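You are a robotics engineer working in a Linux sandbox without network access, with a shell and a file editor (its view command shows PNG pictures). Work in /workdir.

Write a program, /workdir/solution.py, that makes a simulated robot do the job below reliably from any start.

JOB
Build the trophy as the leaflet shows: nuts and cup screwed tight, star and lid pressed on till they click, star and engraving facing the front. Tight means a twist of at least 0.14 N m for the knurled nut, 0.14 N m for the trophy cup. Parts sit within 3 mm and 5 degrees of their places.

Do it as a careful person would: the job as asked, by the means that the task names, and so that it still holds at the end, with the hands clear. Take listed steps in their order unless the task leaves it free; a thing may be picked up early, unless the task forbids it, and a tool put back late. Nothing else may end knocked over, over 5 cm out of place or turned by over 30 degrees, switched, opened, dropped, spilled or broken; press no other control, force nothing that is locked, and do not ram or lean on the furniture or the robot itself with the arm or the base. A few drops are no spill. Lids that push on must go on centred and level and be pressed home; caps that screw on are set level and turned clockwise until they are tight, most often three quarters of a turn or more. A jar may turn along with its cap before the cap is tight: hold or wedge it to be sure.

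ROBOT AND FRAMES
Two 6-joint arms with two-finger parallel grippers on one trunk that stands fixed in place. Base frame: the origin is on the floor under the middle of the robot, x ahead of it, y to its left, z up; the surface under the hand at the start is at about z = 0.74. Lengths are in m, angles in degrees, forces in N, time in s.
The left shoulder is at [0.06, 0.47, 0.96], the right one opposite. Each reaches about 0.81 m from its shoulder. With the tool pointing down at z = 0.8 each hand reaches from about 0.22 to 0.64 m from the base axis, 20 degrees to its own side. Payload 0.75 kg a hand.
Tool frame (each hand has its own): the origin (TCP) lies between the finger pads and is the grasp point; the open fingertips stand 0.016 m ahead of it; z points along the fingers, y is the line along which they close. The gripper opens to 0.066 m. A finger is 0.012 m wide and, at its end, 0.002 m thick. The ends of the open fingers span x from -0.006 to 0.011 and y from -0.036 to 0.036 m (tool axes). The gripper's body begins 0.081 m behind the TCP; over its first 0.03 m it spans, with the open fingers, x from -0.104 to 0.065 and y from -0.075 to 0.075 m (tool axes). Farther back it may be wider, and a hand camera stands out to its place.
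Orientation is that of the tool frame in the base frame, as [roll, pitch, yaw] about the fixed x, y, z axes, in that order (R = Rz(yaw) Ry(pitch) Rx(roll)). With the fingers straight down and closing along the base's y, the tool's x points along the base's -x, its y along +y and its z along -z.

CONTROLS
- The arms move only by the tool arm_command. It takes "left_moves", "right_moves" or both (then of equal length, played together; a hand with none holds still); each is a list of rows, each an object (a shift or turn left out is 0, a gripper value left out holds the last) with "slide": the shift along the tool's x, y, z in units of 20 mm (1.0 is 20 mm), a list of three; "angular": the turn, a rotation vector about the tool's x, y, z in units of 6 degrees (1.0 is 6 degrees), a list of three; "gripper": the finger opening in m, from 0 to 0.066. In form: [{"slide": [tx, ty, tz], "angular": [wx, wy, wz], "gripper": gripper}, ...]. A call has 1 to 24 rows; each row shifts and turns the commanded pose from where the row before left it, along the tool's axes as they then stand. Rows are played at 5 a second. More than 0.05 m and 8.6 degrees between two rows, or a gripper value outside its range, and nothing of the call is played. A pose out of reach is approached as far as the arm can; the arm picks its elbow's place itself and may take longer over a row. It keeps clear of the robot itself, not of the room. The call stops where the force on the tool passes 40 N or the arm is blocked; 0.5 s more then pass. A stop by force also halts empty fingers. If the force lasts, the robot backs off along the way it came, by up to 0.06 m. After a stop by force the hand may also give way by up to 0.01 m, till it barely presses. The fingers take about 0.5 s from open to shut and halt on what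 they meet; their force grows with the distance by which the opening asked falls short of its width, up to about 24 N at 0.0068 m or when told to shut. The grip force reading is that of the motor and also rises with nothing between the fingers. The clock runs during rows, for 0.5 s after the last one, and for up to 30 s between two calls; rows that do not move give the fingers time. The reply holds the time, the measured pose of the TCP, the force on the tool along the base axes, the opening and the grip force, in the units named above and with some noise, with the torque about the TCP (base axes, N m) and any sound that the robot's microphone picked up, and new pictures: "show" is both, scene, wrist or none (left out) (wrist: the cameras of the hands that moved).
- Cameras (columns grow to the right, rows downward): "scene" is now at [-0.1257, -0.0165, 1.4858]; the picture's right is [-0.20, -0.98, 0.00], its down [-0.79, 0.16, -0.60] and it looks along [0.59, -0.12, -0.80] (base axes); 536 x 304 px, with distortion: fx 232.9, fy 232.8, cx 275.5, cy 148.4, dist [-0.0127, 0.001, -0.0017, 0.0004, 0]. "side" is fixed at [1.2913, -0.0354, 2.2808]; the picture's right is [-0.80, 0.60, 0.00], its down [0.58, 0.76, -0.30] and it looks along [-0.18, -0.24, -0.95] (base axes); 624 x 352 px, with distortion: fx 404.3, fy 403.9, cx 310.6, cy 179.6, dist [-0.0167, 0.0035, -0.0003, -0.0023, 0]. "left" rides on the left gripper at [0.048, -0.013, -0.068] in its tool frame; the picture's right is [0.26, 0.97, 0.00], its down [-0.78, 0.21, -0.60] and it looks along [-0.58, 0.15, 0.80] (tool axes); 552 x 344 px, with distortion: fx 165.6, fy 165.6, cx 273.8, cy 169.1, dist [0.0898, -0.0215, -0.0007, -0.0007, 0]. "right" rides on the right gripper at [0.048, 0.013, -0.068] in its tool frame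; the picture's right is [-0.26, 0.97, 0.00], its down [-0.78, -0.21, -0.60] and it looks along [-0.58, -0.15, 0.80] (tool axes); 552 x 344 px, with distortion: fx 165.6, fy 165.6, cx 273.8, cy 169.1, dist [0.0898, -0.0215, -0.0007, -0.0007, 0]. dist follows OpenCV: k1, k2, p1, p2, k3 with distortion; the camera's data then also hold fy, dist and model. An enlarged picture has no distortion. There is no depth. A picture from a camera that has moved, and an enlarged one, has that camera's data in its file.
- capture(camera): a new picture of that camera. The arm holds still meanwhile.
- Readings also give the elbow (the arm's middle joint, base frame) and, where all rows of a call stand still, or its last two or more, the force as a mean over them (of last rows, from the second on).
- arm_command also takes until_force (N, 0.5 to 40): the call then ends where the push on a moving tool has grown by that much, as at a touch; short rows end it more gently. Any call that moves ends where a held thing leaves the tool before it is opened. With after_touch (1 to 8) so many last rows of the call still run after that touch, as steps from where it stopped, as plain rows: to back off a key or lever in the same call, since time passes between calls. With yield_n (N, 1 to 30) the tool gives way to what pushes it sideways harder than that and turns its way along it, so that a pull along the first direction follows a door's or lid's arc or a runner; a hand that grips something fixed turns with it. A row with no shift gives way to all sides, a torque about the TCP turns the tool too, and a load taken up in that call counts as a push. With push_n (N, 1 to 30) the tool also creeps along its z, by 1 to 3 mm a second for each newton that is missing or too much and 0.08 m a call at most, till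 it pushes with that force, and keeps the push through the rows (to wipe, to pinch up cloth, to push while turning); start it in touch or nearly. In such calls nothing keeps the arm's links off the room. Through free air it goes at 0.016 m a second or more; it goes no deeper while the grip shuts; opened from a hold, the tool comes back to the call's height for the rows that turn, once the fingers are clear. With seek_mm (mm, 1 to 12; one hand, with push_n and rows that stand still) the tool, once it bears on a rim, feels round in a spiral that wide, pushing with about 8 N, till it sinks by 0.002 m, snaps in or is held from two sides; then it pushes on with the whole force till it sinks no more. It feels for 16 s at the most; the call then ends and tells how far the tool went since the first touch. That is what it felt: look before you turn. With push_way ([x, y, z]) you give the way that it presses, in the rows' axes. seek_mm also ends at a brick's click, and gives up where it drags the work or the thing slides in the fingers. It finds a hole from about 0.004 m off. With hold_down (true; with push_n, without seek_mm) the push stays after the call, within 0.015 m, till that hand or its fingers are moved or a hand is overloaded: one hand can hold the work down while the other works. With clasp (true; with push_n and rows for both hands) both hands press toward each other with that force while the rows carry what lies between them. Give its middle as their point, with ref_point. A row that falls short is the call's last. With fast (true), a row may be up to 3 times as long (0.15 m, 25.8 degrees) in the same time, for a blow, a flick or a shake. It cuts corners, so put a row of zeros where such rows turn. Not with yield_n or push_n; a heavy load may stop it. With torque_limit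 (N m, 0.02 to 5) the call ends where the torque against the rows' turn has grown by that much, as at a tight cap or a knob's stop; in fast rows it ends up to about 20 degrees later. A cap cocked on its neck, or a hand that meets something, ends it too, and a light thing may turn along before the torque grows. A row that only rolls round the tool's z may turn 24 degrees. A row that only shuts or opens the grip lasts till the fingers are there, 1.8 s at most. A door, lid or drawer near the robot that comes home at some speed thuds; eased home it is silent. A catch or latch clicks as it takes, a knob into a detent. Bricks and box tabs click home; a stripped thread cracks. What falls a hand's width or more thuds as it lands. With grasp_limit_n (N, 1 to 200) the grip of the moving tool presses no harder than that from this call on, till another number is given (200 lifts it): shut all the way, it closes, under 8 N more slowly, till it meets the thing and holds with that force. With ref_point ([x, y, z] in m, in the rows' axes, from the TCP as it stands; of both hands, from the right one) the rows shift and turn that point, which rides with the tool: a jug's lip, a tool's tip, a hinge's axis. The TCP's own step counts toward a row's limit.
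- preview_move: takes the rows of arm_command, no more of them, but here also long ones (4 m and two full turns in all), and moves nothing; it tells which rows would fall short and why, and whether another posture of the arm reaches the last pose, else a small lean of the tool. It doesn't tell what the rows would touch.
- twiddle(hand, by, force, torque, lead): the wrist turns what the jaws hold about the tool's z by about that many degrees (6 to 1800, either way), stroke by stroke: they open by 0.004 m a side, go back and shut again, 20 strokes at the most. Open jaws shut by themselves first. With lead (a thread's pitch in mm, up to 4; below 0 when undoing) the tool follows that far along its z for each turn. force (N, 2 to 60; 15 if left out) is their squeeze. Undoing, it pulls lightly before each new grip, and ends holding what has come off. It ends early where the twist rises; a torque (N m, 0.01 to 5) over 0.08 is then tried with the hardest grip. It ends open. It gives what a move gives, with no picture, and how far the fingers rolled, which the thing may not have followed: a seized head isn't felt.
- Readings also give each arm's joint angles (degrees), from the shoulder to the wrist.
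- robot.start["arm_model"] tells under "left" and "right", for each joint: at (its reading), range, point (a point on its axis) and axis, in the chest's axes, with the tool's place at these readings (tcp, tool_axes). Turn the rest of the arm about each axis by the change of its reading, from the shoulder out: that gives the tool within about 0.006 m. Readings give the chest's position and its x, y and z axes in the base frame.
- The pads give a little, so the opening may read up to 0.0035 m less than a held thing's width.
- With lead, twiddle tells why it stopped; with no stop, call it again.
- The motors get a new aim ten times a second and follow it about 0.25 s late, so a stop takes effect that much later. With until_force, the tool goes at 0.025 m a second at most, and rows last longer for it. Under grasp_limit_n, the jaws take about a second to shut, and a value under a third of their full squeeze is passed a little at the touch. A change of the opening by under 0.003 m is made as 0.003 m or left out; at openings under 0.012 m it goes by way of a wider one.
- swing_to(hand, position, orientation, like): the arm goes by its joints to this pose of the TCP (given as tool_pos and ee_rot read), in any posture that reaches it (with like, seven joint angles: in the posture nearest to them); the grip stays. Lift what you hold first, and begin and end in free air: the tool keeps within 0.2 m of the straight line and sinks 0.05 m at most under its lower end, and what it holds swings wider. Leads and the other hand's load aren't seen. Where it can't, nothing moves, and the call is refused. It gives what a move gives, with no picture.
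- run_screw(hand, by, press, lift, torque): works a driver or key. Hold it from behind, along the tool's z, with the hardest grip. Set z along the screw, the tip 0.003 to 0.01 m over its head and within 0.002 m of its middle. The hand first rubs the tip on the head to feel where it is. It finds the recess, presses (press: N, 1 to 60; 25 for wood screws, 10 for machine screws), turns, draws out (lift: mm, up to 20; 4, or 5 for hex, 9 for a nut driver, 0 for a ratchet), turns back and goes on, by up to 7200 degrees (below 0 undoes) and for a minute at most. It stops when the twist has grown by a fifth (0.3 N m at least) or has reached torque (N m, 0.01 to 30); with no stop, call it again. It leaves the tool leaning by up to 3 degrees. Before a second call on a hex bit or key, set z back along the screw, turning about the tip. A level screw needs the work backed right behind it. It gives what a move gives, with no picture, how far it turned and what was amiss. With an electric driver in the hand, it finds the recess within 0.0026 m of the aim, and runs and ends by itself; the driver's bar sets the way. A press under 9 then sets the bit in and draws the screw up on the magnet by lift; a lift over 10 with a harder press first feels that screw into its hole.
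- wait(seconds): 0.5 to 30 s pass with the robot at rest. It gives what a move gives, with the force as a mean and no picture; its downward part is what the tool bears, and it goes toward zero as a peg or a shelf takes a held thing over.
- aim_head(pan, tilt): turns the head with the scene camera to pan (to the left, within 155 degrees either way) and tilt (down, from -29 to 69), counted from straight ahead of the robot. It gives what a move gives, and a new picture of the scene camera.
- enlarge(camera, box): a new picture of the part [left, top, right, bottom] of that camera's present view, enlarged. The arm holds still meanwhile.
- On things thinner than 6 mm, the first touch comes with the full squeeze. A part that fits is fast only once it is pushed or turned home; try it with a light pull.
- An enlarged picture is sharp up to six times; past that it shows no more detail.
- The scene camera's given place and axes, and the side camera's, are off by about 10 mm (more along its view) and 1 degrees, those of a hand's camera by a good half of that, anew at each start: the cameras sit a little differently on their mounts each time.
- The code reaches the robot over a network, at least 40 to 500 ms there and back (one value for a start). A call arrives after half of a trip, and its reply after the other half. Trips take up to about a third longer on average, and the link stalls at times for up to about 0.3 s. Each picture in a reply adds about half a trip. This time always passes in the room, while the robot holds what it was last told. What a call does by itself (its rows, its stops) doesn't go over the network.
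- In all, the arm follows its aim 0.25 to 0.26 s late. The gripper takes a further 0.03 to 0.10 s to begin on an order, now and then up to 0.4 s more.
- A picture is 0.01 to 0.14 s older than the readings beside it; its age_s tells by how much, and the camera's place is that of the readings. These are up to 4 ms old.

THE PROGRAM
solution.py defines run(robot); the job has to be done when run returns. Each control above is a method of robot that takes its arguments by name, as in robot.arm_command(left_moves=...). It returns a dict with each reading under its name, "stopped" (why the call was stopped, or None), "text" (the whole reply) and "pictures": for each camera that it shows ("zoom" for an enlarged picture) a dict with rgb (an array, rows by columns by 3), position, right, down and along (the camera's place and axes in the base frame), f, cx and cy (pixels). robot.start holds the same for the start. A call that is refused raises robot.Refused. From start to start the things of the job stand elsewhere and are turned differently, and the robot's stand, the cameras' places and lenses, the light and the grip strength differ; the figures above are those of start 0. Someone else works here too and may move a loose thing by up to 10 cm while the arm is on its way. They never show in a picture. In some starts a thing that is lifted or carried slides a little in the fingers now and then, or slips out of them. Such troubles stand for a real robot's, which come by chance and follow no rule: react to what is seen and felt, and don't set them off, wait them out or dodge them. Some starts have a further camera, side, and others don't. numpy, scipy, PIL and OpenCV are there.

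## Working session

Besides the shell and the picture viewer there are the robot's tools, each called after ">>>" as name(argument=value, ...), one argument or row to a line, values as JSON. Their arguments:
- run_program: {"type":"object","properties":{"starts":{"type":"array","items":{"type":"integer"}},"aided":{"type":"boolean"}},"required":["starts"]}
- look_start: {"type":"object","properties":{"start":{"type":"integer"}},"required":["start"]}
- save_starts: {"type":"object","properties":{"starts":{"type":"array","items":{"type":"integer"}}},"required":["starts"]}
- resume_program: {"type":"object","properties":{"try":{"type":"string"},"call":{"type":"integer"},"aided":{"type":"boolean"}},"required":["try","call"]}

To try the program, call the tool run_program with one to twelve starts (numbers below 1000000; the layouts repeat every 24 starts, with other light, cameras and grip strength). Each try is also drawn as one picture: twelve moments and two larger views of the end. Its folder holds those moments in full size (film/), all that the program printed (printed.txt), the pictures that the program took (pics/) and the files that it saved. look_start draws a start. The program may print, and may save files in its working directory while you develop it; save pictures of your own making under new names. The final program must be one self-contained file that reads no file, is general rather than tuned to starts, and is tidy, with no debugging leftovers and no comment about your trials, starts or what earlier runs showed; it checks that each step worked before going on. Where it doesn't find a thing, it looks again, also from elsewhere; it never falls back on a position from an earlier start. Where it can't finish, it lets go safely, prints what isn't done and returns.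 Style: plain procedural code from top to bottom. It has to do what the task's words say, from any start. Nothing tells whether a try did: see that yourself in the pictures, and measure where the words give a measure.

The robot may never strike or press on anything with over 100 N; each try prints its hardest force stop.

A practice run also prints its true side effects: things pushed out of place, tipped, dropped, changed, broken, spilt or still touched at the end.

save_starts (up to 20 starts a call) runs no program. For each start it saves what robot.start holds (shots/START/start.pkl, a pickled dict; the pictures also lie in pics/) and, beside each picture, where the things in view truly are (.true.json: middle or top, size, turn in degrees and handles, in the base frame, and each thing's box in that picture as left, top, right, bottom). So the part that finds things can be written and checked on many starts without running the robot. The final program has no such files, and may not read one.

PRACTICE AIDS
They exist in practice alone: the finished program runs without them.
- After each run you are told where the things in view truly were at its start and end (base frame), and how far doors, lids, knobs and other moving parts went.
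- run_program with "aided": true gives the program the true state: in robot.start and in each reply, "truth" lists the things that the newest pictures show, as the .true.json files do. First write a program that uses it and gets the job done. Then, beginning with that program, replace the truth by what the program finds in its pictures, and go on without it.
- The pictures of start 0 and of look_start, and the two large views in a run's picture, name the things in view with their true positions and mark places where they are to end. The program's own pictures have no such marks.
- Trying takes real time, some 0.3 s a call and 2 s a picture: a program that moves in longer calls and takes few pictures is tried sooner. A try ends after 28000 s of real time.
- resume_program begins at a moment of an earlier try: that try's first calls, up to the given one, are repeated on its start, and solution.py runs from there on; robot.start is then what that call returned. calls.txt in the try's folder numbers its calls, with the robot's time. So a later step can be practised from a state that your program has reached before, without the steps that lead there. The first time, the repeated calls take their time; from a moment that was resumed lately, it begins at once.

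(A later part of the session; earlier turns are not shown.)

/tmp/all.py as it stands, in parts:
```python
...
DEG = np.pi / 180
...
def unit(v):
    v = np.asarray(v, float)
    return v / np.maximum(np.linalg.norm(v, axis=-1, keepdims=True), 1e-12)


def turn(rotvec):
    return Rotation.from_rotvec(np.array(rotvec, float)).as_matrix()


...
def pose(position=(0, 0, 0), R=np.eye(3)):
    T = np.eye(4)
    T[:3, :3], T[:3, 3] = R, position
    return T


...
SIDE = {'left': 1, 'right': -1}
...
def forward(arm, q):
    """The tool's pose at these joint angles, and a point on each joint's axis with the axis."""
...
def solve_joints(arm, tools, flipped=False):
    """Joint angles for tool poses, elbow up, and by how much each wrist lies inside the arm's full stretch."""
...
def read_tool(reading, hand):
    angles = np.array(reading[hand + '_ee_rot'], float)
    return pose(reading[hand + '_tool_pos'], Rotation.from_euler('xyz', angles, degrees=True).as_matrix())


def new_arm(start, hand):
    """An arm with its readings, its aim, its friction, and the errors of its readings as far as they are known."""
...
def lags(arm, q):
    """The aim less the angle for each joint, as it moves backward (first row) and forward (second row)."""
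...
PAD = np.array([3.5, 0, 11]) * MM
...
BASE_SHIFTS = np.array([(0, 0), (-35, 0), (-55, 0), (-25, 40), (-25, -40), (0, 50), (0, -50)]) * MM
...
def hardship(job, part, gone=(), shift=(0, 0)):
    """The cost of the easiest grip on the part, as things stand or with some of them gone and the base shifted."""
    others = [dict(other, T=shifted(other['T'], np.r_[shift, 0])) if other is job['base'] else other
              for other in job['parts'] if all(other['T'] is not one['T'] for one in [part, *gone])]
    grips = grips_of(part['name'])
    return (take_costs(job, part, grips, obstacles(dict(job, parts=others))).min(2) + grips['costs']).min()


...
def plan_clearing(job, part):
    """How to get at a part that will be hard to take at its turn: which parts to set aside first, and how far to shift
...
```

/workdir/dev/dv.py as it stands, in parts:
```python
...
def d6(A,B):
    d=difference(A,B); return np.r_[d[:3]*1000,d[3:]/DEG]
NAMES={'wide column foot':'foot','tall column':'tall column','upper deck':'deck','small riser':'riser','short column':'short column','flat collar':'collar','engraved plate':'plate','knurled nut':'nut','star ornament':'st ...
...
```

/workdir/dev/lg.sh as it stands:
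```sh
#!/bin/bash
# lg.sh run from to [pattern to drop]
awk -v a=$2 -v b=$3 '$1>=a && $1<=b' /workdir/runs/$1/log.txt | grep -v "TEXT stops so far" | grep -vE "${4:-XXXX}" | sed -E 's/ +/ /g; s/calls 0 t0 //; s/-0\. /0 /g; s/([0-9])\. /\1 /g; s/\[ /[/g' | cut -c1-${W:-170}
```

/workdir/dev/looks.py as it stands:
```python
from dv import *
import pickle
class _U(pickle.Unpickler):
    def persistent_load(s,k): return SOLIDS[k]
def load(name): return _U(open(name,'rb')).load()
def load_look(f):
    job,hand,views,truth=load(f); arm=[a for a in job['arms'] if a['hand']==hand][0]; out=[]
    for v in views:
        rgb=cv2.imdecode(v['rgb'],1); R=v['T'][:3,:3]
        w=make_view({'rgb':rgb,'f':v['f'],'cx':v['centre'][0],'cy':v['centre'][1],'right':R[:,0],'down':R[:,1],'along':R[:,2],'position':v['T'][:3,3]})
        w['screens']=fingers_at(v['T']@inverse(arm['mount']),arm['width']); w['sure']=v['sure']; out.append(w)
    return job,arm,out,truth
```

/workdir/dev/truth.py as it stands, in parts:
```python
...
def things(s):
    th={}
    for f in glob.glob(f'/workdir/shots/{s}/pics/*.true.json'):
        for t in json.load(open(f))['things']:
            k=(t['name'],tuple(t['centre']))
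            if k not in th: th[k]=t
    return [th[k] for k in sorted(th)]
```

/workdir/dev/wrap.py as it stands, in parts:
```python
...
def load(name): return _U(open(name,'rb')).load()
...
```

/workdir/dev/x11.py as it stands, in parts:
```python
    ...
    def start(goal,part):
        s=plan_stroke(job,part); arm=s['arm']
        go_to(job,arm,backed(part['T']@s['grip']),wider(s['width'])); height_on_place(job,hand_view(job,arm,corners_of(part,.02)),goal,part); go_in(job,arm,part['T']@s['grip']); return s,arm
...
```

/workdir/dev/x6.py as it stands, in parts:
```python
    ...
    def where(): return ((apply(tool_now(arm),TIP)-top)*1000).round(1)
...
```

```bash
cd /workdir && W=150 dev/lg.sh 031_start1 481 1300 "glide|travel|set_grip|has_room|steer|reg sh|fit |settle|bear_down|TEXT|base_from_head|SOUND|judge|pick|approach.*True|take_hold.*True|thread_on.*True|build" | head -90
```

```text
 481 721 1288 height_on_place tall column 0.99 at [-0.5 -0.1 1 0 0 0 ] TRUE [([0.524, -0.06, 0.829], 167.0, 0), ([0.524, -0.171, 0.829], 23.0, 0)]
 481 721 1288 carry_out calls 31 t112 -> True
 481 721 1288 ==== STEP plate
 481 721 1289 plan_move calls 0 t1 == plate left 4.7 h23 az-93 ln59 q[-9,54,79,-69,65,128] -> az-89 ln59 q[-43,60,58,-75,40,102] 
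 527 777 1443 enter calls 31 t109 True at [-1.4 -0.1 4.1 0.2 0.2 0.2]
 532 782 1466 lower calls 5 t23 at [-1 -0.4 0.5 -0.2 0.4 0.3]
 536 787 1475 height_on_place plate -0.14 at [-0.6 -0.7 -0.1 0 0 -0.1] TRUE [([0.468, -0.115, 0.798], -90.0, 0)]
 536 787 1475 carry_out calls 55 t186 -> True
 536 787 1475 ==== STEP deck
 536 787 1481 plan_move calls 0 t6 == deck left 3.2 h37 az-60 ln55 q[-17,52,75,-80,35,109] -> az-60 ln56 q[-49,56,45,-22,25,30] 
 556 821 1542 enter calls 6 t19 True at [-1.3 0.5 19.1 -0.1 0 0.3]
 561 827 1575 lower calls 5 t33 at [0.3 -0.4 1.1 -0.6 -0.3 0 ]
 565 831 1590 height_on_place deck 1.37 at [-0.2 0.8 1.4 0 0 -0.1] TRUE [([0.524, -0.115, 0.903], -90.0, 0)]
 565 831 1590 carry_out calls 29 t108 -> True
 565 831 1590 ==== STEP nut
 565 831 1597 plan_move calls 0 t7 == nut right 2.2 h9 az-33 ln0 q[15,30,107,-1,43,97] -> az-152 ln0 q[33,43,55,-1,81,-104] 
 625 913 1770 enter calls 46 t106 False at [2.2 -0.2 10.8 0 0.3 0 ]
 672 960 1872 enter calls 44 t96 False at [4.3 0.8 12 0.2 -0.2 0 ]
 722 1010 1963 enter calls 47 t87 False at [2.5 0 10.9 -0.2 0.6 0 ]
 769 1056 2038 enter calls 44 t68 False at [5.3 1.5 17.9 0 0 -0.1]
 817 1103 2117 enter calls 45 t74 False at [2.8 -0.2 12.1 -0.2 0.4 0 ]
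 863 1149 2196 enter calls 43 t74 False at [3.9 0.4 12.4 0 -0.1 0.2]
 909 1194 2274 enter calls 43 t73 False at [4.5 1 13.1 0.1 -0.1 -0.1]
 955 1240 2344 enter calls 43 t65 False at [4.3 0.8 12.6 0.3 -0.4 0.1]
 956 1242 2346 thread_on calls 381 t701 -> False
 963 1256 2367 lower calls 4 t8 at [-1.3 -0.4 1.9 -0.2 0.5 -0.4]
 967 1262 2373 set_down calls 11 t26 -> True
 967 1262 2373 put_back calls 11 t27 
 975 1266 2384 survey calls 8 t11 
 975 1266 2384 carry_out calls 410 t787 -> False
 975 1266 2390 plan_move calls 0 t7 == nut right 3.3 h9 az-50 ln36 q[33,31,117,-58,44,132] -> az120 ln36 q[21,48,53,35,86,-102] 
1033 1345 2503 enter calls 46 t76 False at [4.1 0 13.3 0.1 -0.2 0.5]
1050 1362 2536 enter calls 14 t28 True at [-0.8 0.4 8.8 -0.2 0.5 0.6]
1053 1366 2577 twist True 50 moved [-0.6 -0.1 -0.2 -0.2 -0.2 -49.7] width 22.1 w [13.2 4.7 -0.8 0.09 0.58 0.21]
1057 1370 2592 height_on_place nut 6.62 at [-1 0 6.6 0 0 0 ] TRUE [([0.443, 0.104, 0.758], 93.0, 0), ([0.523, -0.172, 0.891], 34.0, 0)]
1057 1370 2592 carry_out calls 82 t201 -> True
1058 1370 2595 plan_stroke calls 0 t2 == stroke right az120 ln4 q[32,44,52,3,83,-86] 140 cost 3.3
1058 1370 2595 finish calls 1 t3 
1058 1370 2597 plan_move calls 0 t2 == nut left 3.8 h9 az10 ln44 q[-59,45,92,66,46,-115] -> az-19 ln44 q[-56,57,40,34,50,-48] 
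1076 1404 2652 enter calls 5 t18 True at [0.1 -0.1 8.9 -0.5 -0.7 -0.5]
1079 1408 2683 twist True 50 moved [0 -0.3 0.4 0.3 -0.1 -50.6] width 22.1 w [-17.3 15.7 4.4 -0.22 -0.51 0.19]
1083 1412 2695 height_on_place nut 6.41 at [0 -0.2 6.4 0 0 0 ] TRUE [([0.524, -0.059, 0.891], 5.0, 0), ([0.523, -0.171, 0.891], 35.0, 0)]
1083 1412 2695 carry_out calls 25 t99 -> True
1084 1412 2698 plan_stroke calls 0 t2 == stroke left az-10 ln48 q[-59,62,31,42,58,-60] 70 cost 6.7
1084 1412 2698 finish calls 1 t3 
1084 1412 2698 ==== STEP riser
1084 1412 2702 plan_move calls 0 t4 == riser right 3.1 h7 az103 ln27 q[-12,30,115,31,53,-137] -> az69 ln28 q[32,35,74,21,50,-47] 
1140 1488 2824 enter calls 43 t73 False at [4.8 1.1 66.5 0.1 0 0.3]
1190 1537 2912 enter calls 47 t83 False at [4.4 0.1 64.7 0.1 -0.3 0 ]
1240 1586 3002 enter calls 47 t84 False at [4.1 -0.4 63.7 -0.3 0.2 0.1]
1262 1608 3043 enter calls 19 t35 True at [1.5 -0.6 60.1 -0.3 0.8 0.1]
1267 1616 3079 lower calls 5 t36 at [-1.2 -1.1 1.7 -0.7 1.6 0.3]
1271 1621 3097 height_on_place riser -0.99 at [-0.2 0.4 -1 0 0 0 ] TRUE [([0.523, -0.115, 0.885], 122.0, 0)]
1271 1621 3097 carry_out calls 187 t395 -> True
1271 1621 3097 ==== STEP short column
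1271 1621 3100 plan_move calls 0 t3 NONE
1279 1629 3117 survey calls 8 t17 
1279 1629 3117 search calls 8 t17 
1279 1629 3117 get_unstuck calls 8 t17 
1279 1629 3120 plan_move calls 0 t3 NONE
1279 1629 3120 plan_clearing short column None
1279 1629 3120 get_unstuck 
1279 1629 3123 plan_move calls 0 t3 NONE
1279 1629 3123 plan_clearing short column None
1279 1629 3123 get_unstuck 
1279 1629 3125 plan_move calls 0 t3 NONE
1279 1629 3125 plan_clearing short column None
1279 1629 3125 get_unstuck 
1279 1629 3128 plan_move calls 0 t3 NONE
1279 1629 3128 plan_clearing short column None
1279 1629 3128 get_unstuck 
1279 1629 3128 end
```

```bash
cd /workdir && ls runs | tr '\n' ' '; cat > dev/t_aims3.py <<'E'
from dv import *
st=pickle.load(open('shots/0/start.pkl','rb'))
def data(run,hand):
    log=pickle.load(open('runs/%s/calls.pkl'%run,'rb')); arm=new_arm(st,hand); cmd=None; out=[]; pq=None; k=0
    for n,name,kw,r in log:
        if name=='swing_to' and kw['hand']==hand: cmd=pose(kw['position'],Rotation.from_euler('xyz',kw['orientation'],degrees=True).as_matrix()); k=0; pq=None
        if name=='arm_command' and hand+'_moves' in kw and cmd is not None:
            aims=[solve_joints(arm,cmd)[0]]
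            for row in kw[hand+'_moves']:
                cmd=cmd@pose(np.array(row.get('slide',[0,0,0]))*.02,turn(np.array(row.get('angular',[0,0,0]))*6*DEG)); aims.append(solve_joints(arm,cmd)[0]); k+=1
            q=solve_joints(arm,read_tool(r,hand))[0]; aims=np.array(aims)
            if len(aims)>5 and np.abs(aims[-1]-aims[-2]).max()<1e-5 and not r['stopped'] and not kw.get('fast'):
                d=aims[-1]-aims[max(0,len(aims)-8)]; mono=np.abs(np.abs(np.diff(aims[-8:],axis=0)).sum(0)-np.abs(d))<.05*DEG
                way=np.where((np.abs(d)>np.array([.6,3,1.5,1,1,1])*DEG)&mono,np.sign(d),0); L=lags(arm,q)
                out.append((n,k,q,aims[-1]-q-np.where(way>0,L[1],np.where(way<0,L[0],L.mean(0))),way))
    return arm,out
if __name__=='__main__':
  for run in sys.argv[1:]:
    for hand in SIDE:
        arm,D=data(run,hand); print(run,hand,len(D))
        for n,k,q,res,way in D:
            if way[2] and way[1]:
                w=lambda q: forward(arm,q)[1][3]
                d=(w(q+res)-w(q))*1000; rad=unit(w(q)-arm['shoulder'])
                print('  ',n,k,(q/DEG).round().astype(int)[:3],way[1:3],'res',(res/DEG).round(1)[[0,1,2,4]],'wrist',d.round(1),'radial %.1f'%(d@rad))
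E
./py dev/t_aims3.py 031_start1 | awk 'NR%2==1' | head -60
```

```text
002_start0 003_start0 004_start0 005_start0 006_start0 007_start0 007_start1 007_start2 007_start3 008_start2 008_start9 009_start11 010_start0 010_start1 010_start10 010_start11 010_start12 010_start13 010_start3 010_start4 010_start5 010_start6 010_start7 010_start8 011_start0 012_start2 013_start2 014_start2 015_start2 016_start2 017_start2 018_start2 019_start14 019_start2 019_start9 020_start2 021_start2 022_start2 022_start9 023_start9 024_start9 025_start9 026_start9 027_start9 028_start14 028_start15 028_start16 028_start17 028_start18 028_start19 028_start2 029_start9 030_start9 031_start1 031_start19 031_start1 left 28
   13 47 [-56  29  68] [ 1. -1.] res [-0.2 -0.5  0.4 -0.2] wrist [-2.8  0.4  1.9] radial -1.1
   480 242 [-52  47  62] [-1.  1.] res [-0.1  0.  -0.3  0.3] wrist [-0.1 -0.7  1.1] radial 0.6
   494 321 [-43  58  59] [ 1. -1.] res [-0.2  0.2 -0.4 -0.1] wrist [-0.5 -1.9  0.4] radial 0.9
   537 425 [-15  45  79] [ 1. -1.] res [ 0.1 -0.1  0.6 -0.1] wrist [-1.4  1.5 -1.5] radial -1.8
   548 475 [-49  54  42] [ 1. -1.] res [-0.  -0.2 -0.6 -0.1] wrist [-0.1 -0.   4.9] radial 0.8
   1063 574 [-59  43  92] [ 1. -1.] res [ 0.   0.4 -0.6  0.2] wrist [ 1.2 -1.8 -0.7] radial 2.2
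031_start1 right 119
   37 41 [ 16   5 117] [1. 1.] res [ 0.1 -0.   0.1 -0.3] wrist [-0.5  0.2 -0.3] radial -0.5
   59 144 [50 60 52] [ 1. -1.] res [-0.1 -0.   0.3 -0.4] wrist [ 0.2 -1.1 -1.4] radial -0.7
   171 653 [ 40  21 111] [-1. -1.] res [ 0.2 -0.3  0.7 -0.7] wrist [-2.7 -0.9 -0.6] radial -2.7
   568 1401 [ 15  24 106] [ 1. -1.] res [ 0.1 -0.1  0.9 -1. ] wrist [-3.1 -0.2 -2.9] radial -3.4
   723 1757 [34 44 48] [-1. -1.] res [ 0.4 -1.4  2.2 -1.3] wrist [-5.8  0.5  1.7] radial -3.8
   1059 2559 [-12 -25 116] [-1.  1.] res [-0.4 -0.3  1.  -0.5] wrist [-2.  -1.3 -3.8] radial -4.0
   1241 2920 [32 32 63] [-1. -1.] res [ 0.  -1.   2.  -1.1] wrist [-4.  -2.1 -1.1] radial -4.6
```

```bash
cd /workdir && cat > dev/t_aims4.py <<'E'
from dv import *
st=pickle.load(open('shots/0/start.pkl','rb'))
def go(run,hand,f):
    log=pickle.load(open('runs/%s/calls.pkl'%run,'rb')); arm=new_arm(st,hand); cmd=None; out=[]
    for n,name,kw,r in log:
        if name=='swing_to' and kw['hand']==hand: cmd=pose(kw['position'],Rotation.from_euler('xyz',kw['orientation'],degrees=True).as_matrix())
        if name=='arm_command' and hand+'_moves' in kw and cmd is not None:
            for row in kw[hand+'_moves']:
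                cmd=cmd@pose(f(np.array(row.get('slide',[0,0,0])))*.02,turn(f(np.array(row.get('angular',[0,0,0])))*6*DEG))
            q=solve_joints(arm,read_tool(r,hand))[0]
            out.append(d6(cmd,forward(arm,q+lags(arm,q).mean(0))[0]))
    return np.array(out)
for run,hand in (('031_start1','right'),('031_start19','right'),('031_start19','left')):
  for tag,f in (('none',lambda x:x),('3',lambda x:x.round(3)),('2',lambda x:x.round(2))):
    o=go(run,hand,f); print(run,hand,tag)
    for c in np.array_split(o,5): print('    ',np.median(c,0).round(1))
E
./py dev/t_aims4.py; sed -n 173p runs/031_start1/calls.txt | cut -c1-300
```

```text
031_start1 right none
     [-2.7 -0.3 -7.5 -0.2  0.5 -0. ]
     [ -3.5  -0.1 -12.   -0.3   0.7   0. ]
     [-2.6 -0.6  1.   0.3 -0.3 -0. ]
     [-2.7 -0.5 -0.1  0.3 -0.3  0. ]
     [-3.  -1.2 -8.1 -0.1  0.5  0.2]
031_start1 right 3
     [-2.9 -0.5 -7.4 -0.2  0.6 -0. ]
     [ -3.8  -0.5 -11.7  -0.3   0.7   0. ]
     [-3.1 -1.1  1.2  0.3 -0.4 -0. ]
     [-3.3 -1.   0.1  0.3 -0.3  0. ]
     [-3.5 -1.6 -8.3 -0.   0.5  0.1]
031_start1 right 2
     [-2.4  0.9 -7.5 -0.4  0.5 -0.3]
     [ -2.2   1.8 -12.8  -0.5  -0.2  -0.1]
     [-2.3  1.5 -1.4 -0.3 -1.4 -0.5]
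     [-2.5  2.1 -2.5 -0.5 -1.5 -0.3]
     [ -6.2   4.5 -12.4  -1.   -0.7   0.8]
031_start19 right none
     [-0.8  0.7 -6.9 -0.4  0.3  0. ]
     [-1.1 -0.3 -6.7 -0.3  0.2  0.1]
     [ 0.3 -0.8 -8.9 -0.6  0.6 -0. ]
     [ 0.4 -0.9 -9.5 -0.6  0.8 -0. ]
     [ 0.5 -1.8 -8.5 -0.5  0.9  0. ]
031_start19 right 3
     [-0.8  0.6 -7.  -0.4  0.3  0. ]
     [-1.  -0.5 -6.8 -0.4  0.3  0.1]
     [ 0.1 -0.8 -8.9 -0.5  0.6  0. ]
     [ 0.1 -0.8 -9.6 -0.6  0.8  0. ]
     [ 0.3 -1.8 -8.3 -0.5  0.8  0.1]
031_start19 right 2
     [-1.8  0.9 -8.6 -0.5  0.3  0.3]
     [-0.6 -0.3 -6.7 -0.4  0.1  0.1]
     [ 0.9 -2.  -8.3 -1.1  0.4 -0.3]
     [ 1.6 -0.8 -7.2 -1.4  0.3 -0.2]
     [ 1.8 -2.7 -5.9 -1.1  0.1 -0.3]
031_start19 left none
     [-0.7 -0.1 -4.9  0.2  0.4  0. ]
     [ -0.8   1.1 -10.4   0.7   0.4  -0.1]
     [ 0.1  0.6 -8.4  0.8  0.2 -0. ]
     [-0.1  0.2 -8.6  0.5  0.1 -0.1]
     [ 0.   0.2 -8.2  0.7  0.2 -0.1]
031_start19 left 3
     [-0.7  0.  -5.   0.2  0.4 -0. ]
     [ -1.    1.2 -10.5   0.7   0.5  -0.1]
     [ 0.1  0.8 -8.6  0.8  0.2 -0. ]
     [-0.4  0.4 -8.6  0.5  0.2 -0.1]
     [ 0.   0.3 -8.4  0.7  0.2  0. ]
031_start19 left 2
     [-1.9  0.1 -4.   0.2  0.8 -0.1]
     [-3.3  1.4 -7.8  0.4  1.2 -0.3]
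     [-1.6  1.4 -7.9  0.9  1.5 -0. ]
     [ -1.9   0.6 -12.7   0.4   1.2  -0.2]
     [ -1.4   0.2 -12.1   0.8   1.1  -0.3]
173 364.1 s arm_command
```

```bash
cd /workdir && W=170 dev/lg.sh 031_start19 42 100 "travel|has_room|TEXT|SOUND|settle|plan_clearing.*None|fit base_from_head" | head -48; echo ...; W=170 dev/lg.sh 031_start19 166 200 "travel|has_room|TEXT|SOUND|settle|fit base_from_head" | head -36
```

```text
 43 99 153 reg sh0.85 n329 su1 corr [-0.2 0.6 0.4 0.1 0 0 ] sd [0.12 0.16 0.25] tries 110 t0.1
 43 99 153 fit locate tall column sh0.73 n202 su3 moved [-0.3 -1 2 0 -0.2 -0.3] at [-256.4 -68.8 2 ] tilt 0.4 t0.1
 43 99 153 fit locate tall column sh0.53 n202 su0 moved [-0.1 0.6 0 0 0 0 ] at [-256.4 -68.1 0 ] tilt 0.0 t0.0
 43 99 153 approach calls 2 t23 -> True
 44 101 155 glide calls 1 t2 left [0.2 0.6 -0.6 -0.1 0.1 0.2]
 45 103 157 glide calls 1 t1 left [-0.9 -0.6 -1.6 -0.1 0.2 0.2]
 46 104 158 steer calls 1 t1 at [0.5 -0.2 -1.6 0.1 -0.2 -0.3] w [5.1 6.7 -4.5 -0.28 0.12 0.01]
 47 105 159 steer calls 1 t2 at [0.9 -0.1 -1.3 0.1 -0.3 0 ] w [7.7 9.3 -6.6 0.25 -0.1 -0.09]
 48 106 161 steer calls 1 t1 at [-0.1 -1.1 -0.9 -0.2 0 -0.1] w [0.8 1.1 -7.3 0.19 -0.24 0.02]
 49 108 163 set_grip calls 1 t3 0.0 -> 31.5
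 49 108 163 take_hold calls 6 t10 -> True
 50 110 167 glide calls 1 t4 left [0 -0.9 -1.6 -0.1 -0.1 0 ]
 50 110 167 pick calls 9 t37 -> True
 52 115 178 reg sh0.80 n65 su4 corr [-1.5 -1.3 -0.4 -0.1 0.1 0 ] sd [0.17 0.2 0.27] tries 100 t0.0
 52 115 178 fit measure_held tall column sh0.66 n182 su1 moved [0.1 0.4 -0.5 -0.2 -0.6 0 ] at [-236.8 -176.4 27.9] tilt 0.5 t0.0
 52 115 178 fit measure_held tall column sh0.68 n182 su0 moved [0.1 0.4 -0.5 -0.2 -0.6 -0.2] at [-236.8 -176.4 27.8] tilt 0.5 t0.1
 52 115 178 fit measure_held tall column sh0.61 n184 su1 moved [-0.2 0.2 -0.3 -0.3 -0.4 0 ] at [-237.2 -176.7 28.1] tilt 0.4 t0.0
 53 117 183 glide calls 1 t5 left [-0.7 -0.7 0.2 -0.5 0 0 ]
 54 118 185 steer calls 1 t3 at [-0.4 -0.7 0.1 -0.5 0 0 ] w [-8.1 -6.3 3.5 -0.25 0.19 0.02]
 55 119 188 steer calls 1 t3 at [0.6 -0.5 1.5 -0.3 -0.1 0 ] w [-8 -4.1 6.5 -0.22 0.26 0.04]
 56 120 191 steer calls 1 t3 at [0.8 -0.5 -0.1 -0.1 0 0.1] w [0.1 1.6 7.9 -0.3 0.17 0.05]
 56 120 191 bear_down calls 1 t3 F2 at [0.8 -0.5 1.4 -0.1 0 0.1] w [0.1 1.6 7.9 -0.3 0.17 0.05]
 56 120 191 lower calls 4 t13 at [0.8 -0.5 1.4 -0.1 0 0.1]
 58 122 195 set_grip calls 1 t2 45.5 -> 45.5
 59 124 197 glide calls 1 t2 left [0.2 -0.2 0.4 -0.2 0.1 0.1]
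 60 124 199 reg sh0.76 n75 su0 corr [0.1 0.1 -0.1 0 0 0 ] sd [0.25 0.24 0.27] tries 100 t0.0
 60 124 199 fit locate tall column sh0.77 n202 su3 moved [1.1 0.1 2 0.1 0 -0.6] at [-233.9 -174.8 2 ] tilt 0.1 t0.1
 60 124 199 fit locate tall column sh0.60 n203 su0 moved [0.4 -0.3 0 0 0 0 ] at [-233.5 -175.1 0 ] tilt 0.0 t0.0
 60 124 199 set_down calls 10 t31 -> True
 60 124 199 carry_out calls 19 t69 -> True
 60 124 199 set_aside calls 19 t119 
 62 134 220 reg sh0.76 n430 su1 corr [-0.7 0.6 0.4 0.1 -0.1 0 ] sd [0.11 0.11 0.05] tries 100 t0.1
 63 136 222 glide calls 1 t2 left [0 -0.7 1.5 0 0 -0.1]
 64 138 224 glide calls 1 t2 left [0.6 -0.7 0.3 0 0 -0.1]
 65 139 226 set_grip calls 1 t2 0.0 -> 5.6
 65 139 226 take_hold calls 3 t6 -> True
 66 143 239 glide calls 1 t13 left [16.6 -13.4 0.4 0 -0.8 -2.2]
 67 144 243 steer calls 1 t4 at [14.3 -14.3 0.5 -0.1 -0.7 -3 ] w [8.4 -5.7 -5.7 0.01 0.13 0.22]
 68 145 246 steer calls 1 t3 at [13.9 -14.1 0.5 -0.1 -0.6 -3.1] w [8.9 -1.2 -5.8 -0.03 -0.15 -0.24]
 69 146 248 steer calls 1 t3 at [13.9 -14 0.5 -0.1 -0.6 -3.1] w [5.4 -5.7 -3.8 -0.05 -0.21 -0.25]
 70 147 251 steer calls 1 t2 at [13.9 -14 0.5 -0.1 -0.6 -3.1] w [4.6 -5.4 -3.3 -0.09 -0.14 -0.24]
 72 149 254 set_grip calls 1 t2 19.6 -> 19.6
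 73 152 256 glide calls 1 t2 left [1.7 0.1 -0.6 -0.2 -0.1 -0.3]
 77 161 268 base_from_head calls 2 t2 base [-184.4 -12 ] yaw -6.4 (known [-186 -13.2] -0.0) TRUE []
 80 175 286 reg sh0.82 n406 su0 corr [-0.2 -0.1 0.1 0 0 0 ] sd [0.08 0.07 0.06] tries 100 t0.1
 81 177 288 glide calls 1 t2 left [0 0.2 -0.3 -0.2 -0.1 0 ]
 82 179 289 glide calls 1 t1 left [0.9 -0.4 0.3 -0.3 -0.2 -0.1]
 83 180 291 set_grip calls 1 t2 0.0 -> 5.7
...
 169 394 619 reg sh0.82 n397 su1 corr [-0.1 -0.1 0 -0.1 0.1 -0.2] sd [0.1 0.07 0.05] tries 100 t0.0
 170 396 621 glide calls 1 t2 left [2.6 -2.2 -2.7 -0.3 0.4 -0.2]
 171 397 622 steer calls 1 t1 at [0.8 -1.3 -1.1 -0.2 -0.1 -0.8] w [-3.1 -6.9 4.7 -0.03 0.25 0.25]
 172 398 623 steer calls 1 t1 at [0.9 0.3 0.9 -0.1 -0.6 -0.3] w [-1.4 -4.8 4.9 -0.05 0.32 0.12]
 173 400 626 glide calls 1 t2 left [-0.8 0.2 -0.3 -0.1 0 -0.1]
 174 401 627 set_grip calls 1 t2 0.0 -> 5.7
 174 401 628 take_hold calls 5 t8 -> True
 175 403 633 STOPPED stopped in row 7 (right hand): the force on the tool passed its limit at 40 N (the readings are from after the stop); the commanded pose is now the m
 176 404 635 glide calls 2 t7 left [-27.6 -5.2 -0.1 -0.3 -0.1 0.1]
 177 406 639 STOPPED stopped in row 2 (right hand): the force on the tool passed its limit at 40 N (the readings are from after the stop); the commanded pose is now the m
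 178 406 642 steer calls 2 t7 at [-11.1 4.7 0 0.1 -0.4 1.1] w [5.1 2.2 -4.5 0.02 0.23 0.34]
 180 408 645 set_grip calls 1 t2 19.7 -> 19.6
 181 411 648 glide calls 1 t2 left [-0.9 1.6 -0.1 -0.1 -0.5 0.4]
 184 421 661 base_from_head calls 1 t1 base [-158.2 3.2] yaw -4.1 (known [-155.7 4.9] -7.1) TRUE []
 187 435 677 reg sh0.81 n414 su1 corr [0.2 0.1 0.2 0 0 -0.1] sd [0.09 0.07 0.06] tries 100 t0.0
 188 437 679 glide calls 1 t2 left [-0.8 0.2 0.6 0.3 -0.1 0.2]
 189 439 681 glide calls 1 t2 left [0.9 -0.5 0.5 -0.1 0.1 -0.4]
 190 440 684 set_grip calls 1 t2 0.0 -> 5.5
 190 440 684 take_hold calls 3 t6 -> True
 191 442 691 glide calls 1 t8 left [-8.5 5.5 -1 -0.2 0.2 0.6]
 192 443 695 steer calls 1 t3 at [-7.6 6.3 -1 -0.1 0.1 1.3] w [-12.2 -3.2 6.7 -0.1 -0.02 -0.26]
 193 444 698 steer calls 1 t3 at [-7.6 6.4 -1 -0.1 0.1 1.4] w [-11.7 -5.9 6.2 -0.12 0.12 0.05]
 194 445 701 steer calls 1 t3 at [-7.6 6.2 -1 -0.1 0.1 1.3] w [-10.3 -4.5 4.1 -0.02 -0.01 0.04]
 195 446 705 steer calls 1 t4 at [-7.6 6.2 -1 -0.1 0.1 1.3] w [-9.5 -3.8 4.3 -0.02 -0.05 -0.05]
 197 448 713 set_grip calls 1 t5 19.5 -> 19.5
 198 451 716 glide calls 1 t3 left [0.2 -0.4 -2 -0.2 -0.1 -0.5]
```

```bash
cd /workdir && W=170 dev/lg.sh 031_start19 297 325 "glide|has_room|TEXT|SOUND|settle|steer|fit base_from_head" | head -24; cat dev/t_plan2.py | head -40; ls runs/031_start19/o_03[0-1]* ; cat runs/031_start19/printed.txt | tail -3; ls runs/031_start19 | grep -v "^o_\|^look\|^state"
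```

```text
 297 662 1152 reg sh0.78 n174 su3 corr [0.6 -0.5 0.3 0 0.1 0 ] sd [0.07 0.14 0.13] tries 100 t0.0
 297 662 1152 fit <genexpr> star sh0.88 n247 su6 moved [-0.1 -0.1 1.8 0.2 0.2 -1.7] at [-137.9 5.1 31.6] tilt 0.3 t0.1
 297 662 1152 height_on_place star 1.82 at [-0.2 0 1.8 0 0 -1.7] TRUE [([0.517, -0.01, 0.813], 84.0, 0)]
 297 662 1152 judge calls 1 t1 star felt True done True
 297 662 1152 carry_out calls 42 t163 -> True
 297 662 1152 build calls 60 t252 -> True
 297 662 1152 ==== STEP foot
 297 662 1160 plan_move calls 0 t8 == foot right 3.4 h7 az-67 ln36 q[23,37,104,-50,51,129] -> az76 ln36 q[34,47,75,41,37,-70] 
 299 679 1177 travel calls 2 t17 left True left [-0.6 1.4 -1.2 0 0.5 -0.3]
 300 684 1183 travel calls 1 t6 right True left [-0.8 -0.7 -0.1 0.1 0.3 0 ]
 301 684 1184 reg sh0.76 n25 su3 corr [0 -0.7 0.9 -0.2 -0.1 0 ] sd [0.19 0.6 0.46] tries 100 t0.0
 301 684 1184 fit locate foot sh0.02 n142 su0 moved [0.2 -0.1 0 0 0 0 ] at [-162.4 -407.1 0 ] tilt 0.3 t0.0
 302 684 1187 reg sh0.86 n69 su3 corr [-0.4 0.4 -0.3 -0.2 -0.1 -0.1] sd [0.21 0.31 0.16] tries 100 t0.0
 302 684 1187 approach calls 5 t27 -> False
 302 684 1187 pick calls 5 t27 -> False
 303 689 1191 travel calls 1 t4 right True left [-1 0.6 -0.7 -0.2 0.4 -0.4]
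 310 689 1196 base_from_head calls 1 t1 base [-151.7 6.1] yaw -3.2 (known [-151.7 5.9] -3.3) TRUE []
 310 689 1201 survey calls 8 t15 
 310 689 1201 carry_out calls 13 t42 -> False
 310 689 1209 plan_move calls 0 t7 == foot left 3.5 h7 az-96 ln6 q[-43,35,98,-5,44,124] -> az-68 ln32 q[-38,50,68,-25,38,47] 
 312 710 1232 travel calls 2 t23 left True left [-0.6 -1.3 -0.3 -0.5 0.1 -0.1]
 313 710 1233 reg sh0.62 n28 su2 corr [-0.6 0.3 -0.1 0.1 0 0.1] sd [0.16 0.23 0.48] tries 100 t0.0
 313 710 1233 fit locate foot sh0.95 n141 su2 moved [-0.4 -0.2 -0.5 -3 3.7 -1 ] at [-268.6 165.7 -1.8] tilt 26.2 t0.0
 314 712 1235 travel calls 1 t2 left True left [-1.9 -0.3 -0.6 0.2 0.2 0.3]
from t_plan import *
def fake_do(job,m,out,verbose):
    arm,part=m['arm'],m['part']; name=part['name']; a=part['T']@m['grip']; T=m['rest']@m['turn']; b=T@m['grip']; msg=''
    for other in job['arms']:
        if other is not arm: other['q']=solve_joints(other,pose([0.28,0.52*SIDE[other['hand']],1.05],np.diag([-1,1,-1])))[0]
    c=route(job,arm,joints_for(arm,backed(a)),wider(m['width'])); msg+=' r%s'%(c and len(c))
    arm['q']=joints_for(arm,shifted(a,LIFT*UP)); arm['held']=part; part['state']='held'; part['in hand']=inverse(m['grip'])
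    c=route(job,arm,joints_for(arm,shifted(b,UP*(m['goal']['entry']+.012 if m['goal'] else LIFT))),m['width']); msg+=' r%s'%(c and len(c))
    arm['q']=joints_for(arm,backed(b)); arm['held']=None
    if verbose: print(' ',name,arm['hand'][0],'%.1f'%m['cost'],'h%d'%(apply(m['grip'],PAD)[2]*1000),'rough'*int(m['rough']),describe(arm,a),'->',describe(arm,b),'' if m['goal'] else 'RELAY %s t%d'%((T[:2,3]*1000).round(),tilt_of(T)/DEG),msg)
    out.append('%s%s%.1f%s'%(name[:4],arm['hand'][0].upper() if m['goal'] else '~',m['cost'],' NOROUTE' if 'None' in msg else ''))
    part['T']=m['rest']; part['state']='placed' if m['goal'] else 'loose'
    if m['goal']: m['goal']['done']=True
def plan_all(job,verbose=True):
    out=[]
    for part in parts_that_are(job,'loose'):
        c=plan_clearing(job,part)
        if c is None: continue
        gone,shift=c; out.append('[%s %s %s'%(part['name'],[g['name'] for g in gone],shift*1000))
        for h in gone+[part]:
            if h is part and np.any(shift):
                m=plan_drag(job,shifted(job['home'],np.r_[shift,0])); out.append('drag %.1f %s'%(m['cost'],describe(m['arm'],job['home']@m['grip'])) if m else 'NODRAG'); job['base']['T']=shifted(job['home'],np.r_[shift,0])
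            elif h is part and hardship(foreseen(job,part['name']),part)<HARD: break
            m=plan_aside(job,h)
            if m: fake_do(job,m,out,verbose)
            else: out.append('NOASIDE')
        job['base']['T']=job['home']; out.append(']')
    if 'ONLY' in os.environ: return out
    for name,*_ in STEPS:
        for n in range(8):
            goals=[g for g in job['goals'] if g['name']==name and not g['done']]
            if not goals: break
            if not parts_that_are(job,'loose',name): out.append('LOST '+name); break
            m=plan_move(job,parts_that_are(job,'loose',name),goals)
            if m is None: out.append('NO '+name); break
            fake_do(job,m,out,verbose)
        for g in job['goals']:
            if g['name']==name and not g['done']:
                p=[p for p in job['parts'] if p['name']==name and p['state']!='placed'][0]; p['T']=goal_pose(g); p['state']='placed'; g['done']=True
    return out
runs/031_start19/o_0301_024.jpg
[fail star @150] star True 662; [fail foot @310] foot True 795; tall column True 922; plate True 956; deck True 992; nut True 1105; riser True 1148; short column True 1184; collar True 1225; cup True 1306; lid True 1348; The trophy is built.
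calls.pkl
calls.txt
film
film.png
log.txt
pics
printed.txt
solution.py
```

```bash
cd /workdir && cat dev/t_plan.py | head -40; tail -12 dev/t_plan2.py; cat dev/truth.py | head -20; cat dev/ed.py
```

```text
from dv import *
from truth import things
import os
class Fake: pass
def true_pose(t,m):
    n=NAMES[t['name']]
    R=spin(2,(t['yaw']+90)*DEG)@spin(1,t['tilt']*DEG)
    return n,R
def fake_job(s):
    from looks import load
    if not os.path.exists(f'/tmp/found{s}.pkl'):
        job=load(sorted(glob.glob(f'runs/*_start{s}/state_*prepared.pkl'))[-1])[0]; job['blanks']=[]
        for g,h in zip(job['goals'],new_job(type('R',(),{'start':pickle.load(open(f'shots/{s}/start.pkl','rb'))}))['goals']): g.update(offset=h['offset'],entry=h['entry'],move=None)
        job['home']=job['base']['T']; job['failures']=[]
        return job
    stand,leaf,found,start=pickle.load(open(f'/tmp/found{s}.pkl','rb'))
    r=Fake(); r.start=pickle.load(open(f'shots/{s}/start.pkl','rb')); job=new_job(r); job['fixtures']=[(leaf,np.eye(4))]
    pl=[x for x in things(s) if 'plate' in x['name']][0]['centre']
    for a in job['arms']: a['stand']=pose(-np.array([pl[0]+.11,pl[1]-.3,.752]))
    for f in found:
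        p=[p for p in job['parts'] if p['name']==f['name'] and p['state']=='lost'][0]; p['T']=f['T']; p['state']='loose'
    job['fixtures'] += [(SUPPORTS[part['name']], nearest_rest(part['name'], part['T'])) for part in parts_that_are(job, 'loose') if part['name'] in SUPPORTS]
    job['base']['state']='placed'; job['home']=job['base']['T']=pose([-.145,0,0]); job['failures']=[]; return job
def describe(arm,tool):
    z=tool[:3,2]; q=joints_for(arm,tool)/DEG
    return 'az%d ln%d%s'%(np.degrees(np.arctan2(z[1],z[0])),np.degrees(np.arccos(-z[2])),' UP' if tool[2,0]>0.05 else '')+' q'+str(q.round().astype(int).tolist()).replace(' ','')
def plan_all(job,verbose=True):
    out=[]
    for name,*_ in STEPS:
        for n in range(8):
            goals=[g for g in job['goals'] if g['name']==name and not g['done']]
            if not goals: break
            if not parts_that_are(job,'loose',name): out.append('LOST '+name); break
            t=time.time(); m=plan_move(job,[p for p in job['parts'] if p['name']==name and p['state']=='loose'],goals); t=time.time()-t
            if m is None: print('  NO PLAN',name); out.append('NO '+name); break
            arm,part=m['arm'],m['part']; a=part['T']@m['grip']; T=m['rest']@m['turn']; b=T@m['grip']; msg=''
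            t2=time.time()
            for other in job['arms']:
                if other is not arm: other['q']=solve_joints(other,pose([0.28,0.52*SIDE[other['hand']],1.05],np.diag([-1,1,-1])))[0]
            c=route(job,arm,joints_for(arm,backed(a)),wider(m['width'])); msg+=' r%s'%(c and len(c))
            if not parts_that_are(job,'loose',name): out.append('LOST '+name); break
            m=plan_move(job,parts_that_are(job,'loose',name),goals)
            if m is None: out.append('NO '+name); break
            fake_do(job,m,out,verbose)
        for g in job['goals']:
            if g['name']==name and not g['done']:
                p=[p for p in job['parts'] if p['name']==name and p['state']!='placed'][0]; p['T']=goal_pose(g); p['state']='placed'; g['done']=True
    return out
def brief(out): return ' '.join(o for o in out if not(len(o)>4 and o[-4] in 'LR' and o[-2]=='.' and float(o[-3:])<4.6 and not o.startswith('star')))
if __name__=='__main__':
    for s in [int(a) for a in sys.argv[1:]]:
        t=time.time(); print(s,brief(plan_all(fake_job(s),len(sys.argv)<4)),'%.0fs'%(time.time()-t),flush=True)
import json,glob
def things(s):
    th={}
    for f in glob.glob(f'/workdir/shots/{s}/pics/*.true.json'):
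        for t in json.load(open(f))['things']:
            k=(t['name'],tuple(t['centre']))
            if k not in th: th[k]=t
    return [th[k] for k in sorted(th)]
def sub(f,a,b):
    f='/workdir/'+f; s=open(f).read(); assert s.count(a)==1,(f,a,s.count(a)); open(f,'w').write(s.replace(a,b))
def put(f,name,text):
    """replace top-level function `name` by text"""
    import re
    f='/workdir/'+f; s=open(f).read(); a=s.index('def %s('%name); m=re.search(r'\n\n\n(?=\S)|\n\n\n$',s[a:]); b=a+m.end() if m else len(s)
    open(f,'w').write(s[:a]+(text.strip('\n')+'\n\n\n' if text else '')+s[b:])
def add(f,text):
    f='/workdir/'+f; s=open(f).read().rstrip('\n'); open(f,'w').write(s+'\n\n\n'+text.strip('\n')+'\n\n\n')
```

```bash
cd /workdir && cat > dev/t_where.py <<'E'
from t_plan import *
# all parts of all layouts in the base frame, mirrored view
import matplotlib
E
cat > dev/t_where.py <<'E'
from t_plan import *
for s in range(20):
    th=things(s); b=[t for t in th if 'base' in t['name']][0]['centre']
    far=[]
    for t in th:
        if t['name'] not in NAMES or 'base' in t['name']: continue
        c=t['centre']; d=min(np.hypot(c[0]-.06,c[1]-y) for y in(.47,-.47))
        if d>.56: far.append('%s(%d,%d|%d)'%(NAMES[t['name']][:6],(c[0]-b[0]-.145)*1e3,(c[1]-b[1])*1e3,d*1e3))
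    print(s,b[:2],' '.join(far))
E
./py dev/t_where.py; cat > dev/t_s1.py <<'E'
from t_plan import *
from looks import load
job=load(glob.glob('runs/031_start1/state_*before_star.pkl')[0])[0]
p=[p for p in job['parts'] if p['name']=='short column'][0]; print(p['T'][:3,3],job['arms'][1]['stand'][:3,3])
for sh in list(BASE_SHIFTS)+[(-.2,0.4)]: print(np.array(sh)*1000,hardship(job,p,(),sh))
print(plan_clearing(job,p))
E
./py dev/t_s1.py
```

```text
0 [0.56, -0.065] plate(-110,300|584) short (-81,-344|567) riser(-10,-93|707) star(-284,62|590) cup(-10,-200|667) lid(-10,-310|642) deck(-15,290|675)
1 [0.51, -0.115] plate(-109,300|562) collar(-11,-414|585) short (-6,-2|685) star(-135,149|633) cup(-8,-231|598) lid(-9,-310|586) deck(-14,290|650) foot(-253,112|578)
2 [0.51, -0.015] tall c(-91,-123|603) cup(-30,-222|610) lid(-9,-310|602) deck(-14,290|611) foot(-1,-102|690)
3 [0.51, 0.085] riser(-116,-148|627) tall c(-51,-409|563) cup(-9,-200|684) lid(-28,-301|620) deck(-14,290|587) foot(-45,32|652)
4 [0.51, -0.065] star(-39,123|692) tall c(-136,172|584) cup(0,-206|626) lid(-9,-310|592) deck(-14,290|629)
5 [0.51, 0.035] tall c(-10,-397|593) tall c(2,-131|704) cup(-9,-200|659) lid(-9,-310|616) deck(-14,290|597) foot(-138,-164|569)
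6 [0.51, -0.015] cup(-9,-200|638) lid(-9,-310|602) deck(-14,290|611)
7 [0.51, 0.085] collar(-4,-383|614) short (-39,20|664) riser(-70,-328|571) star(-74,145|573) cup(-1,-213|684) lid(-1,-297|646) deck(-14,290|587)
8 [0.51, 0.035] riser(-149,-143|574) tall c(-59,-38|710) cup(4,-213|666) lid(-9,-310|616) deck(-14,290|597) foot(-44,-131|665)
9 [0.56, 0.035] collar(-71,-425|579) tall c(-52,129|667) cup(-10,-200|704) lid(-19,-287|661) deck(-15,290|646) foot(-257,-73|580) foot(-151,-185|588)
10 [0.51, -0.015] cup(-9,-200|638) lid(-18,-334|588) deck(-14,290|611)
11 [0.51, -0.015] star(-16,134|676) cup(1,-214|642) lid(-9,-310|602) deck(-14,290|611) foot(-44,51|701)
12 [0.51, 0.085] riser(-107,-138|641) cup(10,-231|685) lid(-9,-310|634) deck(-14,290|587) foot(23,86|686)
13 [0.51, 0.085] collar(-98,-266|574) tall c(-218,-130|568) tall c(-151,-125|618) cup(-8,-212|679) lid(-9,-310|634) deck(-14,290|587) foot(-51,-381|571)
14 [0.51, 0.085] collar(-112,-188|605) riser(-28,-397|587) tall c(-257,-99|567) tall c(-22,-48|717) cup(-9,-200|684) lid(-9,-310|634) deck(-14,290|587)
15 [0.51, 0.085] short (-43,-125|699) tall c(-13,105|644) cup(-9,-200|684) lid(-9,-310|634) deck(-14,290|587) foot(-47,16|660)
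16 [0.51, -0.065] riser(5,-388|600) tall c(-12,64|747) cup(-9,-200|619) lid(-9,-310|592) deck(-14,290|629)
17 [0.51, 0.085] cup(-1,-195|693) lid(-18,-278|639) deck(-14,290|587) foot(11,106|667)
18 [0.51, -0.015] cup(-10,-192|640) lid(-2,-327|605) deck(-14,290|611)
19 [0.51, -0.015] riser(-27,-383|571) star(-51,45|699) cup(-4,-189|647) lid(-11,-281|608) deck(-14,290|611)
[0.02 0.05 0.  ] [-0.65  0.11 -0.75]
[0. 0.] inf
[-35.   0.] 3.4373388080978406
[-55.   0.] 3.4373388080978406
[-25.  40.] 3.4373388080978406
[-25. -40.] 3.452016126458898
[ 0. 50.] 3.447776945810224
[  0. -50.] 4.219970309519367
[-200.  400.] 3.3931307964448765
([], array([-0.04,  0.  ]))
```

```bash
cd /workdir && cat > dev/t_rd.py <<'E'
from dv import *
run,a,b,hand=sys.argv[1],int(sys.argv[2]),int(sys.argv[3]),sys.argv[4]
log=pickle.load(open('runs/%s/calls.pkl'%run,'rb')); P=None
for n,name,kw,r in log:
    if a<=n<=b and hand+'_tool_pos' in r:
        T=read_tool(r,hand)@pose(PAD); P=T if P is None else P
        print(n,name[:5],len(kw.get(hand+'_moves',[])),d6(T,P).round(1),'F',np.array(r[hand+'_ft_force']).round(),np.array(r[hand+'_ft_torque']),'w%.1f'%(r[hand+'_grip_width']*1e3),r.get('heard') or '')
E
./py dev/t_rd.py 031_start1 98 105 right; ./py dev/t_aims.py 031_start1 98 105 right; W=150 dev/lg.sh 031_start19 270 296 "glide|has_room|TEXT|SOUND|settle|steer|fit base_from_head" | tail -16;  ./py dev/t_rd.py 031_start19 288 296 left; grep -n "pop" -r runs/0[0-2]*/log.txt | head -5
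```

```text
98 arm_c 2 [0. 0. 0. 0. 0. 0.] F [-3. -3.  6.] [-0.06  0.22  0.2 ] w24.3 
99 arm_c 2 [-0.3 -0.3 -0.9 -0.4 -0.3  0. ] F [ 6.  3. 10.] [0.14 0.25 0.2 ] w24.3 
100 arm_c 2 [-0.4 -0.4 -2.7 -0.4 -0.3  0. ] F [12.  9. 16.] [0.14 0.27 0.2 ] w24.3 
101 arm_c 2 [-0.3 -0.5 -3.  -0.4 -0.4  0.2] F [10.  6. 20.] [ 0.11 -0.21  0.22] w24.3 
102 arm_c 2 [-0.4 -0.6 -3.1 -0.2 -0.6  0.3] F [18. 12. 24.] [0.22 0.34 0.41] w24.3 snap
103 arm_c 2 [-0.2 -0.1 -2.6 -0.3 -0.8  0.5] F [-1.  2.  2.] [ 0.04  0.13 -0.08] w24.3 pop
104 arm_c 1 [ 0.8 -1.3 -2.5  0.  -0.8  0.5] F [-1. -2.  0.] [ 0.02 -0.34 -0.11] w38.4 
105 arm_c 9 [-18.9 -10.   35.9  -0.1  -0.7   0.1] F [  8.   8. -11.] [ 0.02 -0.34 -0.2 ] w38.4 
98 2 daim [0.02 0.22 0.07 0.73] dq [-0.01  0.15  0.01  0.13] lag [ 0.06 -0.16  0.04  0.87] F [-3. -3.  6.] 
99 2 daim [ 0.12  1.09  0.78 -0.37] dq [0.11 0.17 0.05 0.45] lag [0.07 0.75 0.78 0.05] F [ 6.  3. 10.] 
100 2 daim [ 0.    1.51  0.55 -0.28] dq [ 0.01  0.26 -0.04  0.15] lag [ 0.06  2.    1.37 -0.38] F [12.  9. 16.] 
101 2 daim [-0.02  1.1   0.28 -0.24] dq [-0.04  0.08  0.04  0.11] lag [ 0.08  3.03  1.61 -0.73] F [10.  6. 20.] 
102 2 daim [-0.01  0.91  0.36 -0.23] dq [-0.07  0.02  0.19  0.17] lag [ 0.13  3.92  1.77 -1.12] F [18. 12. 24.] 
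103 2 daim [-0.27 -4.73 -1.72  1.54] dq [-0.01  0.    0.02  0.11] lag [-0.12 -0.82  0.04  0.31] F [-1.  2.  2.] 
104 1 daim [0. 0. 0. 0.] dq [-0.23  0.    0.11  0.03] lag [ 0.11 -0.82 -0.07  0.28] F [-1. -2.  0.] 
105 9 daim [ 1.49 -9.74  6.2  -0.86] dq [ 1.31 -8.03  5.9  -0.61] lag [ 0.29 -2.53  0.22  0.03] F [  8.   8. -11.] 
 271 634 1056 reg sh0.86 n485 su0 corr [0.2 -0.1 0.1 0 0 0 ] sd [0.03 0.07 0.06] tries 100 t0.1
 271 634 1056 fit measure_held star sh0.84 n213 su10 moved [-0.7 0 1.3 0.9 -0.2 -1.4] at [-139.3 7.1 50.5] tilt 0.7 t0.0
 271 634 1056 fit measure_held star sh0.90 n213 su1 moved [-1 0.2 1.6 0.6 -0.7 -2.4] at [-139.4 7.1 50.7] tilt 0.7 t0.1
 271 634 1056 fit measure_held star sh0.64 n214 su0 moved [-0.1 0 0.2 0.2 0.3 0 ] at [-139 6.6 49.4] tilt 0.4 t0.0
 288 652 1112 enter calls 17 t56 True at [0.7 -0.6 4.8 -0.4 -0.3 -0.7]
 288 652 1112 thread_on calls 24 t96 -> True
 289 653 1116 bear_down calls 1 t5 F8 at [0.4 -0.1 3.5 0.3 -0.4 -0.9] w [7.5 -3 8.3 -0.16 -0.13 -0.35]
 290 654 1121 bear_down calls 1 t5 F16 at [0.4 -0.2 2.7 -0.3 -0.4 -0.5] w [16.2 -15.5 14.5 -0.28 0.04 -0.17]
 291 655 1125 bear_down calls 1 t4 F21 at [0.3 0.1 2.1 -0.1 -0.6 -0.6] w [13.2 -11.5 20.5 -0.21 -0.1 -0.03]
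 292 656 1129 bear_down calls 1 t4 F26 at [0.2 0 1.2 -0.1 -0.5 -0.8] w [15.2 -15.9 24.4 -0.12 -0.34 0.25]
 293 657 1134 bear_down calls 1 t5 F30 at [-0.3 0.1 -0.1 0 -0.5 -0.9] w [13 -10.3 31 -0.28 -0.17 -0.23]
 293 657 1134 press calls 5 t22 -> True
 295 660 1146 set_grip calls 1 t7 38.3 -> 38.2
288 arm_c 2 [0. 0. 0. 0. 0. 0.] F [-0.  3.  6.] [ 0.05 -0.2   0.27] w24.3 
289 arm_c 2 [-0.3  0.4 -1.2  0.6 -0.1 -0.2] F [ 8. -3.  8.] [-0.16 -0.13 -0.35] w24.3 
290 arm_c 2 [-0.4  0.3 -2.   0.1 -0.1  0.3] F [ 16. -16.  14.] [-0.28  0.04 -0.17] w24.2 
291 arm_c 2 [-0.5  0.5 -2.6  0.3 -0.3  0.1] F [ 13. -12.  20.] [-0.21 -0.1  -0.03] w24.2 
292 arm_c 2 [-0.6  0.4 -3.5  0.2 -0.2 -0.1] F [ 15. -16.  24.] [-0.12 -0.34  0.25] w24.3 
293 arm_c 2 [-1.1  0.5 -4.8  0.3 -0.2 -0.2] F [ 13. -10.  31.] [-0.28 -0.17 -0.23] w24.3 snap
294 arm_c 2 [-0.9  0.6 -5.   0.4 -0.1 -0.1] F [-2.  7.  5.] [-0.17  0.02 -0.16] w24.2 
295 arm_c 1 [-0.6  1.  -5.   0.6 -0.  -0. ] F [-1.  2. -0.] [-0.06  0.02 -0.11] w38.2 
296 arm_c 9 [-19.8   9.4  35.2   0.4  -0.2   0.2] F [ 10. -13.  -9.] [-0.07  0.17 -0.23] w38.2 
```

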